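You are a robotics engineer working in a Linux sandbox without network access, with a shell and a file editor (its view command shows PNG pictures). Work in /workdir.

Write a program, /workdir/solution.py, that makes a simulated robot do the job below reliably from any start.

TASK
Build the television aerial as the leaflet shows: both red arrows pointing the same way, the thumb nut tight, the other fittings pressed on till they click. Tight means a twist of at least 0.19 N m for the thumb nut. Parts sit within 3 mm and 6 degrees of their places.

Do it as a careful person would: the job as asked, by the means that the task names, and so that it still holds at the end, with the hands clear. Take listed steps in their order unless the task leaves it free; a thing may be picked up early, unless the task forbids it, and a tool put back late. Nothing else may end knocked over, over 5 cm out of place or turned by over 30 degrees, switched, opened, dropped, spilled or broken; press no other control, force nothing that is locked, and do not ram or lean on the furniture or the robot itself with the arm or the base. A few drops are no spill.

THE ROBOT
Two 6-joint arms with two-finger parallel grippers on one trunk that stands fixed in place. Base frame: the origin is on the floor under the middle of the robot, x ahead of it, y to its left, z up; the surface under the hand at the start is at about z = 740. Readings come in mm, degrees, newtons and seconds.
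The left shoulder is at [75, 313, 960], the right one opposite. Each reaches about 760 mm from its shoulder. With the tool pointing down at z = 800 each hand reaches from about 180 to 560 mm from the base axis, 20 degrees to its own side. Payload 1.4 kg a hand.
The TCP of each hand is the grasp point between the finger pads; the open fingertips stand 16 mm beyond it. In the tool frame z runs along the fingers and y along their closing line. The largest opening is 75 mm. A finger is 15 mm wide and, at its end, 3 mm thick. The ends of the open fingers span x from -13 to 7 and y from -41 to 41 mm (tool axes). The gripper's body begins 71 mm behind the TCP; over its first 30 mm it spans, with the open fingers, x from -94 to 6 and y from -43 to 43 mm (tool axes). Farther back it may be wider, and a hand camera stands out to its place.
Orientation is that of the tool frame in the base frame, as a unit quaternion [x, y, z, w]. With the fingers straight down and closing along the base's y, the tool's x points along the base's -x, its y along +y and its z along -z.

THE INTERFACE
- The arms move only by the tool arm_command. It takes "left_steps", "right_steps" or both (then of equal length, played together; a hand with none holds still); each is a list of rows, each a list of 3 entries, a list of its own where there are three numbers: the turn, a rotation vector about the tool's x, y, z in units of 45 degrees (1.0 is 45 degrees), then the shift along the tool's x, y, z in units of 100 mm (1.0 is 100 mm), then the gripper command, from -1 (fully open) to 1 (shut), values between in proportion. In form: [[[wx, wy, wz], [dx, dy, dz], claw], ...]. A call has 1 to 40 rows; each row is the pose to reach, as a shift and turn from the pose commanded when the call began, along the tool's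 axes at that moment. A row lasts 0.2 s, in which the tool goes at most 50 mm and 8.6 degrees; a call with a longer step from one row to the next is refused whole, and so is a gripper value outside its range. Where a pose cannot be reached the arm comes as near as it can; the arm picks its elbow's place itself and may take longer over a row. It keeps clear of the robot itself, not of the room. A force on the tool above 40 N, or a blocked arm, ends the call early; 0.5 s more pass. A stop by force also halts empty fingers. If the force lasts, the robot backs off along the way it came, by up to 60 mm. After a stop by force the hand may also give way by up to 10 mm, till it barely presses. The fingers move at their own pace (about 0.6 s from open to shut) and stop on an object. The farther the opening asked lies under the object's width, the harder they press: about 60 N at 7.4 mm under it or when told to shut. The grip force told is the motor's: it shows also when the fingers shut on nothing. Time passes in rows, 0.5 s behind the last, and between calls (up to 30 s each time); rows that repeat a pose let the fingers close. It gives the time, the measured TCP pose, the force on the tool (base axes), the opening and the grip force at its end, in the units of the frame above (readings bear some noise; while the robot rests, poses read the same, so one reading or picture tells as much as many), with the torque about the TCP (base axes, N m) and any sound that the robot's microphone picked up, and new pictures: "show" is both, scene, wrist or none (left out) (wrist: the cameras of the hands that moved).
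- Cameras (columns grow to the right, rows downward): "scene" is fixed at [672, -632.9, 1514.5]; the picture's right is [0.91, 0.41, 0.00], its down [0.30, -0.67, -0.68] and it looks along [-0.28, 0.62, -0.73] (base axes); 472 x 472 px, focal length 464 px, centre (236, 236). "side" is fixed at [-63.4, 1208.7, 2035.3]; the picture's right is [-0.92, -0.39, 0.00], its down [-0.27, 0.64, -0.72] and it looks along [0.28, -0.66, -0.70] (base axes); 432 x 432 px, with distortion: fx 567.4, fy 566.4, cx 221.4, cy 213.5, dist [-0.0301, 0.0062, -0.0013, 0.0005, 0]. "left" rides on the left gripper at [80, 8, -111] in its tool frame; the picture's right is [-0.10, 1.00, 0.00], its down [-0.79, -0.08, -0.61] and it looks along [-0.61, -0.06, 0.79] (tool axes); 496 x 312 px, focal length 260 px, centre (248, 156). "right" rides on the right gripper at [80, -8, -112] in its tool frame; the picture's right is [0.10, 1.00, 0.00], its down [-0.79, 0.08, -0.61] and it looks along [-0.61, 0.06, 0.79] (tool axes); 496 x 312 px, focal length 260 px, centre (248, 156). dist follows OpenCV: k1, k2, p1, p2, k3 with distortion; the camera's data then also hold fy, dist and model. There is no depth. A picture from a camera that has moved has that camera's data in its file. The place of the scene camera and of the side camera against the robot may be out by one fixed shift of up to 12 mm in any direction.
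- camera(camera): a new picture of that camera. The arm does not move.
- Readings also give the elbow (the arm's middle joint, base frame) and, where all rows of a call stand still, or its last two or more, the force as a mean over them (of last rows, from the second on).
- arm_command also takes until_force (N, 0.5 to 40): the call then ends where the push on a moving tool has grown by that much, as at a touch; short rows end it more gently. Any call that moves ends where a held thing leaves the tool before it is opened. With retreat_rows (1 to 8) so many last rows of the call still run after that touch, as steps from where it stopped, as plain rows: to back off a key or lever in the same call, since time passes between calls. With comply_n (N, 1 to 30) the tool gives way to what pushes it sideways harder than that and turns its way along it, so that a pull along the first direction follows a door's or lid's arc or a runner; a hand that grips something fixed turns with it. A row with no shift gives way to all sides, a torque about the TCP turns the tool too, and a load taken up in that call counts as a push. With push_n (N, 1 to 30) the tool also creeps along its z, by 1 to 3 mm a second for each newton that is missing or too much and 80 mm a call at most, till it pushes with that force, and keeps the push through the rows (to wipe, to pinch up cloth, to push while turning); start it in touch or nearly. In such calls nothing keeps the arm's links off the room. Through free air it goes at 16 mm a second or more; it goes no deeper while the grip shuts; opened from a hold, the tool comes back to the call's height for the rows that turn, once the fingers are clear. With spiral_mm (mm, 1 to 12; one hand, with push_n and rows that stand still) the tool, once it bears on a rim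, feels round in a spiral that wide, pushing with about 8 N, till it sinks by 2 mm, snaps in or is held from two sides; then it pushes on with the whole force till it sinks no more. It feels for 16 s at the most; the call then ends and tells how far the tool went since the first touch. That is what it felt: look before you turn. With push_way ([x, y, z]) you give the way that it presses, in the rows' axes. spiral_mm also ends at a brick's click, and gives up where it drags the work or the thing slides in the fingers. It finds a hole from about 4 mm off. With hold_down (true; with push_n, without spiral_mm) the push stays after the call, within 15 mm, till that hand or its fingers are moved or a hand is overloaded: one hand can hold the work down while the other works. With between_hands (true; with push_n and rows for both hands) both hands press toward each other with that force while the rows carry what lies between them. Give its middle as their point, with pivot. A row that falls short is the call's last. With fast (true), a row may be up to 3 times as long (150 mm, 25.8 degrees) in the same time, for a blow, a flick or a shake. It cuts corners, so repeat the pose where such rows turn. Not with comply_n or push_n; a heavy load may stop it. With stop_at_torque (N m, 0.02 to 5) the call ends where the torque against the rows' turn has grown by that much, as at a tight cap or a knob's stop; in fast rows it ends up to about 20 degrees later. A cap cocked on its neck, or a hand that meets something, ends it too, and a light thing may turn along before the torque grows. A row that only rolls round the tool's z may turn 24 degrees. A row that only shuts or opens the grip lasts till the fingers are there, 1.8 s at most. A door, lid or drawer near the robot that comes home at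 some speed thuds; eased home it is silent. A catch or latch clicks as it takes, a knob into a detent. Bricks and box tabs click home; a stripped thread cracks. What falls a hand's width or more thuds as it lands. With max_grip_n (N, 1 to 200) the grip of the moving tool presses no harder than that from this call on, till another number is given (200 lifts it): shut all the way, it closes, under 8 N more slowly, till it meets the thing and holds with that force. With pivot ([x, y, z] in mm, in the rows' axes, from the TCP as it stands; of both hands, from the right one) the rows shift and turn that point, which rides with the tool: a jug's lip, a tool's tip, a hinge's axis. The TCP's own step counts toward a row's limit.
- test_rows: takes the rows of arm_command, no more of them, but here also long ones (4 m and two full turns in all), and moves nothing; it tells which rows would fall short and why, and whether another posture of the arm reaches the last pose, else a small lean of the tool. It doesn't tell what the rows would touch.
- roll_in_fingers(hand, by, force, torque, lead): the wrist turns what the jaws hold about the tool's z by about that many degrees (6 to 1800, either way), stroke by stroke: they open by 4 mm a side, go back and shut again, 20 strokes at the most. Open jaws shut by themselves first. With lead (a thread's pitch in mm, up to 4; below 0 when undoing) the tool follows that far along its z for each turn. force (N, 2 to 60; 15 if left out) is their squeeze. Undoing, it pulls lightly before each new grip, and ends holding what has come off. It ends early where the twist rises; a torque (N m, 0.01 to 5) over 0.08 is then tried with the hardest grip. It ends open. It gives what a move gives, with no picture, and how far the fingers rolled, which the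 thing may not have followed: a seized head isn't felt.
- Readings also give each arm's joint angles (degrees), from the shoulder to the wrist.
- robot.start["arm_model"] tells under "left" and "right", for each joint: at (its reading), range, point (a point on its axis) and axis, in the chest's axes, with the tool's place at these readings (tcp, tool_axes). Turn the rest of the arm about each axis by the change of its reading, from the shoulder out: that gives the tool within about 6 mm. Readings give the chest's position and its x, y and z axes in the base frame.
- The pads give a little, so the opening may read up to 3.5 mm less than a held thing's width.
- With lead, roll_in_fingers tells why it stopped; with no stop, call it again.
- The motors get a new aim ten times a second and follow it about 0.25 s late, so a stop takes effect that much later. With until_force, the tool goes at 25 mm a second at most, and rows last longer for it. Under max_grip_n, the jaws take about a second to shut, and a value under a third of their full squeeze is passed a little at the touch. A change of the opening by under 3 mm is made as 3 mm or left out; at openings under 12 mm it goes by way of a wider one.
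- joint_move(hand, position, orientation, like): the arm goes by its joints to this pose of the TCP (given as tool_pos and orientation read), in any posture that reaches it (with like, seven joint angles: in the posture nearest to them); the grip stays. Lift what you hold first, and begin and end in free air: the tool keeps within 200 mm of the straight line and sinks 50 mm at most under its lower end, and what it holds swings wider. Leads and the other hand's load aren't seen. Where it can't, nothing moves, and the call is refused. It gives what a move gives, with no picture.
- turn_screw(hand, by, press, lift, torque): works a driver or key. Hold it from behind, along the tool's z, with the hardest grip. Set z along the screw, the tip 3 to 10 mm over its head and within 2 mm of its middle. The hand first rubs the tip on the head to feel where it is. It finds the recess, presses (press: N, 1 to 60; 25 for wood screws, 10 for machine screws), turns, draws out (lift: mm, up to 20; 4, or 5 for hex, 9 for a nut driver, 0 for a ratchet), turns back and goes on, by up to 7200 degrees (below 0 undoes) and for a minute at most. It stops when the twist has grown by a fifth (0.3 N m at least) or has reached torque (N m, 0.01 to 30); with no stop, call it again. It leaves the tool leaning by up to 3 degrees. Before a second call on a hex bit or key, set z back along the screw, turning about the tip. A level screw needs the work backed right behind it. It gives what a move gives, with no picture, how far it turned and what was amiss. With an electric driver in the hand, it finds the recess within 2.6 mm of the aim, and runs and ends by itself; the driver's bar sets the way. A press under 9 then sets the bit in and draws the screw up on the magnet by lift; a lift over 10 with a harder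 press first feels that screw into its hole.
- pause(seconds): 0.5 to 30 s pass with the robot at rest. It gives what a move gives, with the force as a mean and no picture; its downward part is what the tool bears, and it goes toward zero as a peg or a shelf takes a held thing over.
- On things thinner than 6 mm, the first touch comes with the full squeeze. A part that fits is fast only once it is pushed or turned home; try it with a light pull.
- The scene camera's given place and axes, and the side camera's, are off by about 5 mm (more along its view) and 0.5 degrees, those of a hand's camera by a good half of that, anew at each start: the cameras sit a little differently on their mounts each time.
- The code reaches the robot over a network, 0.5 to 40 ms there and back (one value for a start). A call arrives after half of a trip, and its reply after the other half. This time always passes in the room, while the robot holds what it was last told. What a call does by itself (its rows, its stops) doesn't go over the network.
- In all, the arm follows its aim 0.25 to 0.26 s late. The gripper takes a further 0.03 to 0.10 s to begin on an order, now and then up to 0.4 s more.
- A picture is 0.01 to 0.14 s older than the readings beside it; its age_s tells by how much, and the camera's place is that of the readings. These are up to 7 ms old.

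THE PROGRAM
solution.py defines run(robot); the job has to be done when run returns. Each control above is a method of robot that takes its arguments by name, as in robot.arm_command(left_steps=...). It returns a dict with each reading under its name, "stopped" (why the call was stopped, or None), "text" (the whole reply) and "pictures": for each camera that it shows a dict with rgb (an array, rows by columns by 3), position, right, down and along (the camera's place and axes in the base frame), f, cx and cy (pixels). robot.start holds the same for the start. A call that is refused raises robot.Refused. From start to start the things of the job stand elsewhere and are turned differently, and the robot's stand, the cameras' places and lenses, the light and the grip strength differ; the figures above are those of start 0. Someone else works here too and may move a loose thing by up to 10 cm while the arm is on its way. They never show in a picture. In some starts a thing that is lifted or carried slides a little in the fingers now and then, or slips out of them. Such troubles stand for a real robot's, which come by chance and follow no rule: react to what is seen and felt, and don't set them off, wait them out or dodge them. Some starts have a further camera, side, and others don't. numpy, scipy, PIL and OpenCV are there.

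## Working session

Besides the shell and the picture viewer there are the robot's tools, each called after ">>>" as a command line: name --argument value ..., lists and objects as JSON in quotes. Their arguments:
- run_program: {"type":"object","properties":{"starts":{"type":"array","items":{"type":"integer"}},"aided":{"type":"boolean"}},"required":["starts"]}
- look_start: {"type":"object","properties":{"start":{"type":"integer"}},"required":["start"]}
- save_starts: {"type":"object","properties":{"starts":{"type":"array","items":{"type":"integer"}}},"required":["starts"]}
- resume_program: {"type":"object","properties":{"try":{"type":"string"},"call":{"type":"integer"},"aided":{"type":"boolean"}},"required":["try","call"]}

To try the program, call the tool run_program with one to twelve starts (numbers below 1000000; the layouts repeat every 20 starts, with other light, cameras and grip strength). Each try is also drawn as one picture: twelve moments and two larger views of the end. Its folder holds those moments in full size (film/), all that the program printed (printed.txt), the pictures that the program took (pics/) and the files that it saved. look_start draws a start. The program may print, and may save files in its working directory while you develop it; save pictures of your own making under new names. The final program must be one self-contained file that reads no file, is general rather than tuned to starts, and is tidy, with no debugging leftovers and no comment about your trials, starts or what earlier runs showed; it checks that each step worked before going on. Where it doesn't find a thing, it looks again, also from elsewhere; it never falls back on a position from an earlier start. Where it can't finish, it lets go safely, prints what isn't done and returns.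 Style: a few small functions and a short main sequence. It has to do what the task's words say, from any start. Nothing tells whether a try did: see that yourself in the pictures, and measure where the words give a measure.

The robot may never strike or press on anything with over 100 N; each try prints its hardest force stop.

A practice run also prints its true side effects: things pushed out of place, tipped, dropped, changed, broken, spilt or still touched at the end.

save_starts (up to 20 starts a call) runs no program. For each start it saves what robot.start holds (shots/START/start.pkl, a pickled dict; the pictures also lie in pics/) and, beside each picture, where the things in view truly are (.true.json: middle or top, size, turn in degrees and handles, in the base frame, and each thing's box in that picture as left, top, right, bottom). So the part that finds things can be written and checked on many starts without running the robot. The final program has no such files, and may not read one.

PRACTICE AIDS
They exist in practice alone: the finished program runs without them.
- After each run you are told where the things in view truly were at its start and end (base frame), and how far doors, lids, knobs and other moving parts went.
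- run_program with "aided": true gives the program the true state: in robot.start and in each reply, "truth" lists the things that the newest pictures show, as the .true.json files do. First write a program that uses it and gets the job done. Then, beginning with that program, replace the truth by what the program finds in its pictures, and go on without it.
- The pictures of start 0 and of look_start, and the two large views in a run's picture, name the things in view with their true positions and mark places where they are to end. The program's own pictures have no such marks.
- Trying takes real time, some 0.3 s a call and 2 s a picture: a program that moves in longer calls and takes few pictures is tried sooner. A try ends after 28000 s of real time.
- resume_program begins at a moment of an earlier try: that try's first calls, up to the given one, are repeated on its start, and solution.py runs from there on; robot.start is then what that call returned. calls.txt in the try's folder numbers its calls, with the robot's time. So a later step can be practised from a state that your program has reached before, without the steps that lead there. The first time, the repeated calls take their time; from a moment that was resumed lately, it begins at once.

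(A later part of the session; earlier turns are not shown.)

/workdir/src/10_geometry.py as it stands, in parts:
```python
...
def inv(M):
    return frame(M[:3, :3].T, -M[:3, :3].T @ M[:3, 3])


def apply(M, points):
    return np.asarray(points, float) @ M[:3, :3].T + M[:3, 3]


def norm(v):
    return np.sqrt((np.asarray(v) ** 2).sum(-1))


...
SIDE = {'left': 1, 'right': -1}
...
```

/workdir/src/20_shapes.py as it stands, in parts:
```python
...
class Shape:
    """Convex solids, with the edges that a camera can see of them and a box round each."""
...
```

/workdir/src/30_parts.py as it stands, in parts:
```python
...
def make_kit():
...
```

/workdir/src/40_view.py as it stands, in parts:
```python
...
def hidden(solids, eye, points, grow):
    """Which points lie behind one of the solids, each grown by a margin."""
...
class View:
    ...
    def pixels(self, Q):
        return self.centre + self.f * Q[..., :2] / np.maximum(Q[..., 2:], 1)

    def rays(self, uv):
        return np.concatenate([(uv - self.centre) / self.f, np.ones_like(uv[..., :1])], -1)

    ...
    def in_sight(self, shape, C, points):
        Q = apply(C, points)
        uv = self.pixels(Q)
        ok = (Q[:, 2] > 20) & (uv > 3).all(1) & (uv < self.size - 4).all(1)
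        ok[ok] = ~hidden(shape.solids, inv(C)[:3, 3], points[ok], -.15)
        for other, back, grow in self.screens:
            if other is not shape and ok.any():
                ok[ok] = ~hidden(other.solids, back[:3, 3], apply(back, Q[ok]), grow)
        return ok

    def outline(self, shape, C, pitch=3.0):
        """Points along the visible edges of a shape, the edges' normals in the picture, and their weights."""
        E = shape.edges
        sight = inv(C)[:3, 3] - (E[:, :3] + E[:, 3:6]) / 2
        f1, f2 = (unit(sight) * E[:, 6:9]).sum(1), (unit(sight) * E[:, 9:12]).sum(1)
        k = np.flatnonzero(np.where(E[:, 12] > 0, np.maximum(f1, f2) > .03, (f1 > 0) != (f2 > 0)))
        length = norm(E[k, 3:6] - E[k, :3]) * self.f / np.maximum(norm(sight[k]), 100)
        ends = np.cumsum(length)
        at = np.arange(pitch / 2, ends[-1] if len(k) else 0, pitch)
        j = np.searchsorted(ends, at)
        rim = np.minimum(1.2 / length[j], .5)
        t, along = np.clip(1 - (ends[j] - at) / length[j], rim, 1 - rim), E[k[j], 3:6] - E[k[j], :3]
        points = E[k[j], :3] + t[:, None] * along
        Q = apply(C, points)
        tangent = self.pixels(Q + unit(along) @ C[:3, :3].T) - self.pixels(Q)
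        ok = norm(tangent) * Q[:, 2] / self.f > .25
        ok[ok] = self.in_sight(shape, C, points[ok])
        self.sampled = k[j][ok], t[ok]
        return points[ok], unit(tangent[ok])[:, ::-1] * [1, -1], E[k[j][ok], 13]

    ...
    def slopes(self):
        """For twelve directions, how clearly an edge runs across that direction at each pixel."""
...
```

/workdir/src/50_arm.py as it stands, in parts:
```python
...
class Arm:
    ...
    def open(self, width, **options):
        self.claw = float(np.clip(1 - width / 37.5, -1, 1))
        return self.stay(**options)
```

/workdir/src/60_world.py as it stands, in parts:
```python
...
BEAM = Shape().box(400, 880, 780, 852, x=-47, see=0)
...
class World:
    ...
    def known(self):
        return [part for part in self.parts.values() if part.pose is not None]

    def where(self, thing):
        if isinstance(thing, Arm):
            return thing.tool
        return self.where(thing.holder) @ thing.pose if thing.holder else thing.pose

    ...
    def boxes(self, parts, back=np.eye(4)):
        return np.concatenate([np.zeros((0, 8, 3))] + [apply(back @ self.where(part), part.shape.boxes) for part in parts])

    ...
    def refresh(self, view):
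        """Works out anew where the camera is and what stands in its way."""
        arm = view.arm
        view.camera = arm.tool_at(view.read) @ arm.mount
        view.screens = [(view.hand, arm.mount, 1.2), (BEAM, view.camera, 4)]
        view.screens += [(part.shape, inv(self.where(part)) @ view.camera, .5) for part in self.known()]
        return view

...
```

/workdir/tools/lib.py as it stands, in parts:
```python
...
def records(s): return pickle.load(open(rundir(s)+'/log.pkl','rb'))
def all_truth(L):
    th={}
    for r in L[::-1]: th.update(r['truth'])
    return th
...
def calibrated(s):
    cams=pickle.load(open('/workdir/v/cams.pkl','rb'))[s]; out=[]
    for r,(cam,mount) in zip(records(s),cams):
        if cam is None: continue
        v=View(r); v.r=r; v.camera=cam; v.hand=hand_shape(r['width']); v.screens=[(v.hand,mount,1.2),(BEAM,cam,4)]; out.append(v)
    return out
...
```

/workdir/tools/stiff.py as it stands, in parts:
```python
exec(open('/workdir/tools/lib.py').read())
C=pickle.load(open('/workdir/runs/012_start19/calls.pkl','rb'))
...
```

View /workdir/v/a.png

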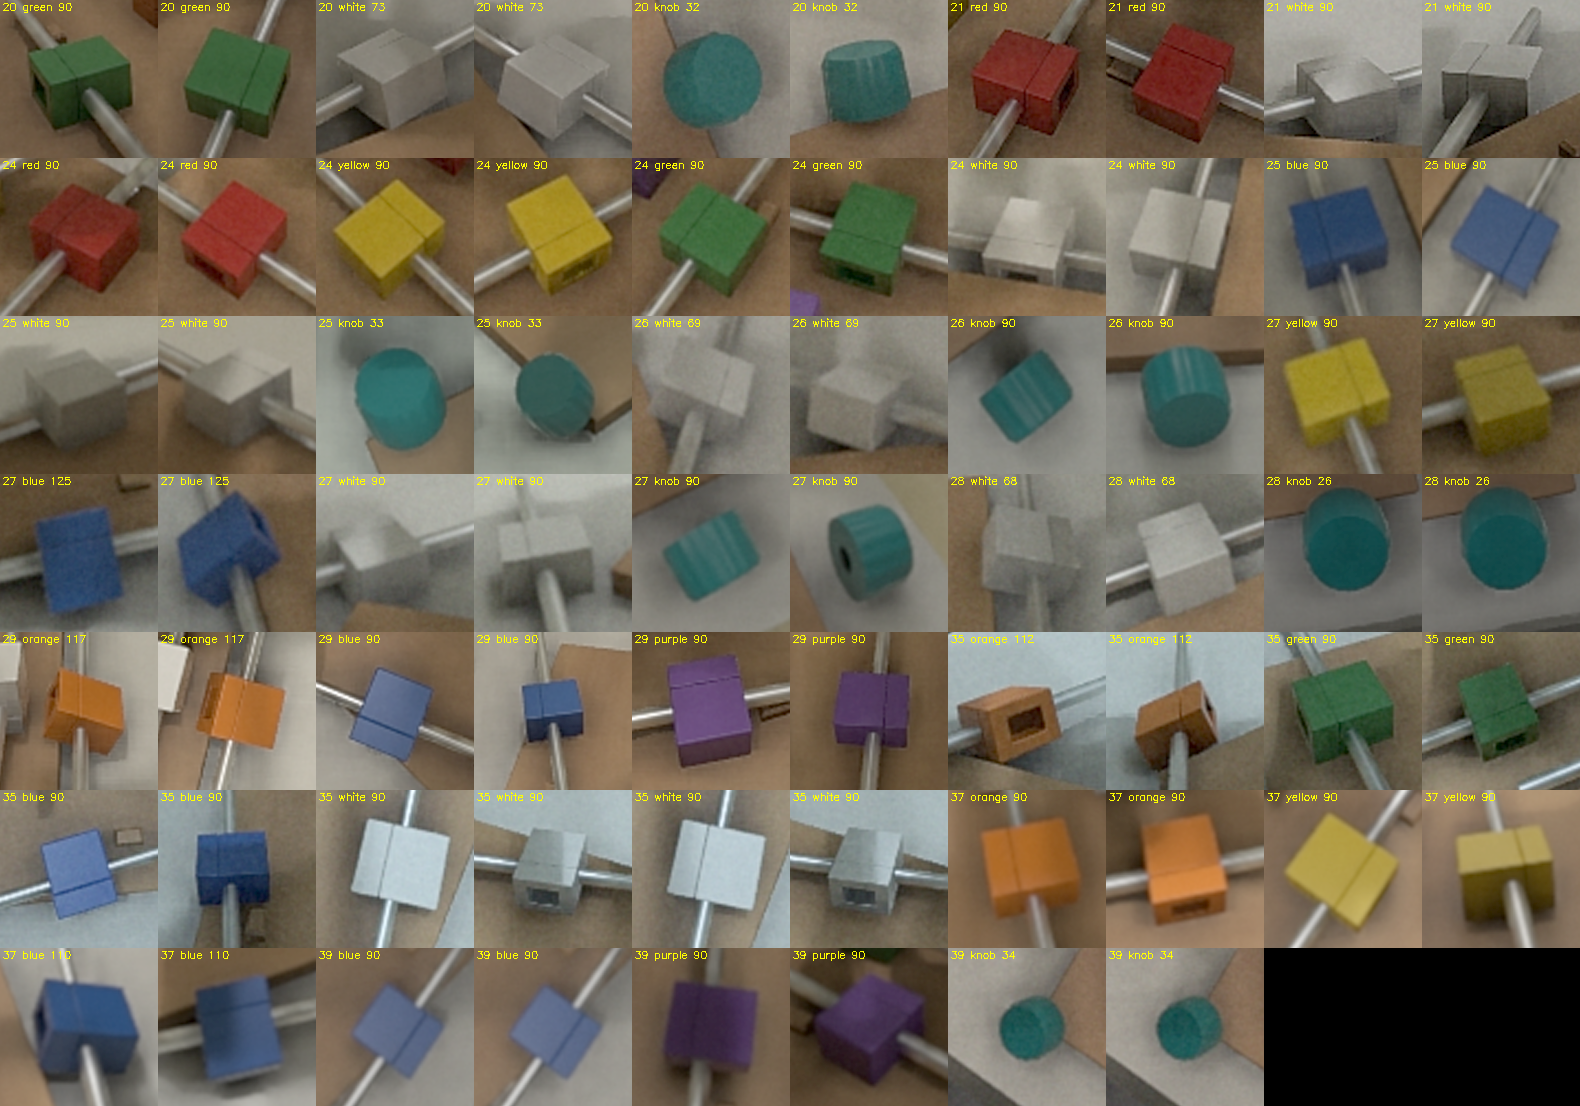

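```bash
cd /workdir && python - <<'E'
s=open('src/40_view.py').read()
s=s.replace('''        for other, back, grow in self.screens:
            if other is not shape and ok.any():
                ok[ok] = ~hidden(other.solids, back[:3, 3], apply(back, Q[ok]), grow)
        return ok
''','''        for other, back, grow, low, high in self.screens:
            k = ok & (uv > low).all(1) & (uv < high).all(1)
            if other is not shape and k.any():
                ok[k] = ~hidden(other.solids, back[:3, 3], apply(back, Q[k]), grow)
        return ok

    def screen(self, shape, C, grow):
        """Notes a shape as one that may hide others."""
        Q = apply(C, shape.boxes.reshape(-1, 3))
        low, high = self.pixels(Q).min(0) - 8, self.pixels(Q).max(0) + 8
        if (low < self.size).all() and (high > 0).all() and Q[:, 2].max() > 0:
            self.screens.append((shape, inv(C), grow, low, high))
''')
s=s.replace("        self.sampled = k[j][ok], t[ok]\n","")
open('src/40_view.py','w').write(s)
s=open('src/60_world.py').read()
s=s.replace('''        view.screens = [(view.hand, arm.mount, 1.2), (BEAM, view.camera, 4)]
        view.screens += [(part.shape, inv(self.where(part)) @ view.camera, .5) for part in self.known()]
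''','''        view.screens, back = [], inv(view.camera)
        view.screen(view.hand, inv(arm.mount), 1.2)
        view.screen(BEAM, back, 4)
        for part in self.known():
            view.screen(part.shape, back @ self.where(part), .5)
''')
open('src/60_world.py','w').write(s)
s=open('tools/lib.py').read()
s=s.replace("v.screens=[(v.hand,mount,1.2),(BEAM,cam,4)]","v.screen(v.hand,inv(mount),1.2); v.screen(BEAM,inv(cam),4)")
open('tools/lib.py','w').write(s)
E
cat > /tmp/a.py <<'E'
exec(open('/workdir/tools/lib.py').read())
COL=dict(foot=((.62,.65,.7),.3,.82),boom=((.62,.65,.7),.25,.8),mast=((.15,.15,.15),0,.26),dipole=((.15,.18,.15),0,.34),reflector=((.1,.09,.08),0,.25),lid=((.43,.44,.48),.1,.58),
 washer=((.86,.88,.91),.45,3),nut=((.28,.28,.29),0,.4),knob=((.25,.56,.58),.1,.9),red=((.81,.26,.23),.1,.8),orange=((.97,.51,.17),.15,.9),yellow=((1.05,.89,.27),.2,1.2),green=((.3,.56,.29),.08,.7),blue=((.33,.45,.79),.12,.9),purple=((.45,.3,.62),.1,.8),white=((.94,.94,.93),.35,1.6))
def chroma(c):
    l=c.mean(-1,keepdims=True); return (c-l)/(l+.04),l[...,0]
def likeness(v,n):
    col,lo,hi=COL[n]; ch,l=v.chroma; c=chroma(np.array(col))[0].astype('f4'); sat=norm(c)
    t=np.clip(ch@c/(sat**2+1e-6),.75,1.3); d=norm(ch-t[...,None]*c)/(.025+.13*sat+.02/(l+.01))
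    return np.exp(-.5*d**2)*np.clip((l-lo)/.08+.5+(lo==0),0,1)*np.clip((hi-l)/.1+.5,0,1)
CELL=4.; xs,ys=np.meshgrid(np.arange(140,740,CELL),np.arange(-640,640,CELL),indexing='ij')
def overhead(V,ims,z):
    P=np.stack([xs,ys,0*xs+z],-1); a=b=0
    for v,im in zip(V,ims):
        Q=apply(inv(v.camera),P); uv=v.pixels(Q).astype('f4'); w=cv2.remap(v.free,uv,None,cv2.INTER_NEAREST)*(300/norm(Q))**3*(Q[...,2]>50)
        a=a+w*cv2.remap(im,uv,None,cv2.INTER_LINEAR); b=b+w
    return (a/(b+.03)).astype('f4')
K=make_kit(); R={}
for s in range(20,40):
    th=all_truth(records(s)); V=[v for v in calibrated(s) if v.r['tag']=='survey']
    for h in SIDE:
        W=[]
        for v in V:
            if v.r['hand']==h:
                p=v.image[190:].reshape(-1,3); sat=(p.max(1)-p.min(1))/p.max(1); p=p[(sat<.25)]; l=p.mean(1); a,b=np.percentile(l,[70,95]); W.append(np.median(p[(l>a)&(l<b)],0))
        for v in V:
            if v.r['hand']==h: v.chroma=chroma(cv2.GaussianBlur(v.image,(0,0),.8)/np.median(W,0))
    for v in V:
        u=np.stack(np.meshgrid(np.arange(1.5,496,4),np.arange(1.5,312,4)),-1); r=v.rays(u)@v.camera[:3,:3].T; P=v.camera[:3,3]+r*((760-v.camera[2,3])/np.minimum(r[...,2:],-.05))
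        v.free=cv2.erode(cv2.resize(v.in_sight(None or Shape(),inv(v.camera),P.reshape(-1,3)).reshape(u.shape[:2]).astype('f4'),(496,312),interpolation=cv2.INTER_NEAREST),np.ones((5,5)))
        S=np.array([cv2.GaussianBlur(m,(0,0),4) for m in v.slopes()[:,60:-60,60:-60]]); v.busy=np.sqrt((S[:6]*S[6:]).max(0))
    for n,t in th.items():
        if n in('foot','boom'): continue
        z=t['centre'][2]; size={'dipole':40,'lid':40,'mast':20,'reflector':14}.get(n,22)/CELL
        L=overhead(V,[likeness(v,n).astype('f4') for v in V],z); B=overhead(V,[v.busy for v in V],z)
        g=lambda M,s:cv2.GaussianBlur(M,(0,0),s)
        a,b=g(L,size/4),g(L,size*.8); B=g(B,size/4)
        for name,H in dict(cs=a-b,aB=a*B,mix=(a-.7*b)*B,mix2=(a-.85*b)*(B+.03)).items():
            H=H*(xs<th['mast']['centre'][0]+290)*(xs>th['mast']['centre'][0]-140)
            pk=np.argwhere((H==cv2.dilate(H,np.ones((7,7))))&(H>0)); pk=pk[np.argsort(-H[tuple(pk.T)])]; P=np.c_[xs[tuple(pk.T)],ys[tuple(pk.T)]]
            d=norm(P-t['centre'][:2]); k=np.flatnonzero(d<14); R.setdefault((n,name),[]).append((k[0] if len(k) else 99,d[k[0]] if len(k) else 0))
for k,r in R.items(): print(k,' '.join(str(a) for a,_ in r),'|',round(max(b for _,b in r)))
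E
time python /tmp/a.py
```

```text
('washer', 'cs') 0 0 0 6 1 0 1 0 0 0 12 3 0 0 0 0 0 0 0 0 | 6
('washer', 'aB') 11 5 22 21 9 29 5 26 0 42 47 30 5 7 1 23 21 1 1 4 | 6
('washer', 'mix') 0 0 0 1 1 0 0 0 0 3 6 2 0 0 0 0 0 0 0 0 | 6
('washer', 'mix2') 0 0 0 0 1 0 0 0 0 0 0 0 0 0 0 0 0 0 0 0 | 5
('mast', 'cs') 99 20 10 3 1 99 9 6 0 2 1 7 2 99 15 9 11 4 8 4 | 13
('mast', 'aB') 99 99 99 8 13 99 9 8 99 5 4 10 99 99 99 99 99 8 99 4 | 13
('mast', 'mix') 99 99 99 8 14 99 13 9 99 5 5 12 17 99 99 19 99 8 99 5 | 14
('mast', 'mix2') 99 99 99 8 14 99 12 9 99 3 5 12 9 99 19 99 99 7 99 4 | 14
('knob', 'cs') 0 0 0 0 0 0 0 0 0 0 0 0 0 0 0 0 0 0 0 0 | 4
('knob', 'aB') 0 0 0 0 0 0 0 0 0 0 0 0 0 0 0 0 0 0 0 0 | 5
('knob', 'mix') 0 0 0 0 0 0 0 0 0 0 0 0 0 0 0 0 0 0 0 0 | 5
('knob', 'mix2') 0 0 0 0 0 0 0 0 0 0 0 0 0 0 0 0 0 0 0 0 | 5
('nut', 'cs') 11 20 19 31 21 25 24 13 35 23 37 22 11 12 10 18 20 19 30 11 | 12
('nut', 'aB') 14 16 14 26 19 14 19 5 17 10 28 14 13 5 9 10 17 6 20 4 | 8
('nut', 'mix') 11 15 15 24 18 18 14 9 21 11 26 16 10 10 8 7 17 12 19 6 | 8
('nut', 'mix2') 12 17 15 27 21 20 19 11 24 12 28 13 7 9 7 7 16 12 24 6 | 9
('reflector', 'cs') 4 6 4 7 7 7 5 3 8 3 12 3 14 1 1 1 0 2 18 7 | 5
('reflector', 'aB') 4 2 4 10 6 5 2 1 7 1 7 4 8 99 2 2 2 2 14 2 | 9
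('reflector', 'mix') 5 5 5 12 9 9 3 2 9 5 12 4 9 99 4 2 4 3 16 5 | 8
('reflector', 'mix2') 5 6 5 12 8 10 4 3 9 5 11 4 9 99 3 2 3 3 18 6 | 7
('dipole', 'cs') 99 99 99 99 99 99 99 99 99 99 99 99 99 99 99 99 99 99 99 99 | 0
('dipole', 'aB') 99 99 99 99 99 99 99 99 99 99 99 99 99 99 99 99 99 99 99 99 | 0
('dipole', 'mix') 99 99 99 99 99 99 99 99 99 99 99 99 99 99 99 99 99 99 99 99 | 0
('dipole', 'mix2') 99 99 99 99 99 99 99 99 99 99 99 99 99 99 99 99 99 99 99 99 | 0
('lid', 'cs') 0 0 0 0 0 0 0 0 0 0 2 0 0 0 2 0 2 0 99 0 | 8
('lid', 'aB') 19 13 21 4 5 99 25 99 99 10 9 99 99 11 99 20 27 99 99 1 | 14
('lid', 'mix') 16 12 21 4 5 99 23 99 4 9 8 17 99 11 28 16 26 13 99 1 | 14
('lid', 'mix2') 14 6 14 3 3 2 16 11 4 3 8 15 5 4 25 6 22 9 99 1 | 14
('red', 'cs') 0 0 0 0 0 1 0 0 1 0 2 1 1 0 0 0 0 0 1 0 | 4
('red', 'aB') 1 0 1 0 0 0 0 0 0 0 0 0 0 0 0 0 0 0 0 0 | 5
('red', 'mix') 0 0 1 0 0 0 0 0 0 0 0 0 0 0 0 0 0 0 0 0 | 5
('red', 'mix2') 0 0 1 0 0 0 0 0 0 0 0 0 0 0 0 0 0 0 0 0 | 5
('orange', 'cs') 0 0 0 0 0 0 0 0 0 0 0 0 0 0 0 0 0 0 0 0 | 9
('orange', 'aB') 0 0 0 0 0 0 0 0 0 0 0 0 0 0 0 0 0 0 0 0 | 9
('orange', 'mix') 0 0 0 0 0 0 0 0 0 0 0 0 0 0 0 0 0 0 0 0 | 9
('orange', 'mix2') 0 0 0 0 0 0 0 0 0 0 0 0 0 0 0 0 0 0 0 0 | 9
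('yellow', 'cs') 0 0 0 0 0 0 0 0 0 0 0 0 0 0 0 0 0 0 1 0 | 6
('yellow', 'aB') 0 0 0 0 0 0 0 0 0 0 0 0 0 0 0 0 0 0 0 0 | 5
('yellow', 'mix') 0 0 0 1 0 0 0 0 0 0 0 0 0 0 0 0 0 0 1 0 | 6
('yellow', 'mix2') 0 0 0 1 0 0 0 0 1 0 0 0 0 0 0 0 0 0 1 0 | 6
('green', 'cs') 0 0 0 0 0 0 0 0 0 0 0 0 0 0 0 0 0 0 1 0 | 5
('green', 'aB') 0 0 0 1 1 0 0 0 0 1 1 1 1 1 0 0 0 0 2 1 | 6
('green', 'mix') 0 0 0 1 1 0 0 0 0 1 1 0 1 1 0 0 0 0 1 1 | 6
('green', 'mix2') 0 0 0 1 1 0 0 0 0 1 1 0 1 0 0 0 0 0 1 1 | 5
('blue', 'cs') 0 0 0 0 0 0 0 0 0 0 0 0 0 0 0 0 0 0 0 0 | 4
('blue', 'aB') 0 0 0 0 0 0 0 0 1 0 0 0 0 0 0 0 0 0 1 0 | 4
('blue', 'mix') 0 0 0 0 0 0 0 0 1 0 0 0 0 0 0 0 0 0 1 0 | 4
('blue', 'mix2') 0 0 0 0 0 0 0 0 1 0 0 0 0 0 0 0 0 0 1 0 | 4
('purple', 'cs') 1 0 0 1 1 1 0 1 1 0 1 1 1 0 1 0 1 1 1 0 | 6
('purple', 'aB') 1 1 1 1 1 1 1 1 1 1 1 1 1 1 1 1 1 1 1 1 | 6
('purple', 'mix') 1 1 1 1 1 1 1 1 1 1 1 1 1 1 1 1 1 1 1 1 | 6
('purple', 'mix2') 1 0 1 1 1 1 0 1 1 1 1 1 1 1 1 1 1 1 1 1 | 6
('white', 'cs') 99 99 3 18 44 57 89 99 19 0 99 99 12 16 11 3 99 56 29 17 | 10
('white', 'aB') 13 6 8 9 1 6 1 2 1 1 3 0 0 1 5 2 0 12 10 8 | 12
('white', 'mix') 99 6 1 1 1 1 0 2 0 0 0 5 0 1 1 1 1 12 2 3 | 14
('white', 'mix2') 99 99 1 1 1 3 3 99 0 0 99 66 1 1 1 1 2 8 2 1 | 12
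real	1m45.890s
user	1m44.668s
sys	0m0.873s
```

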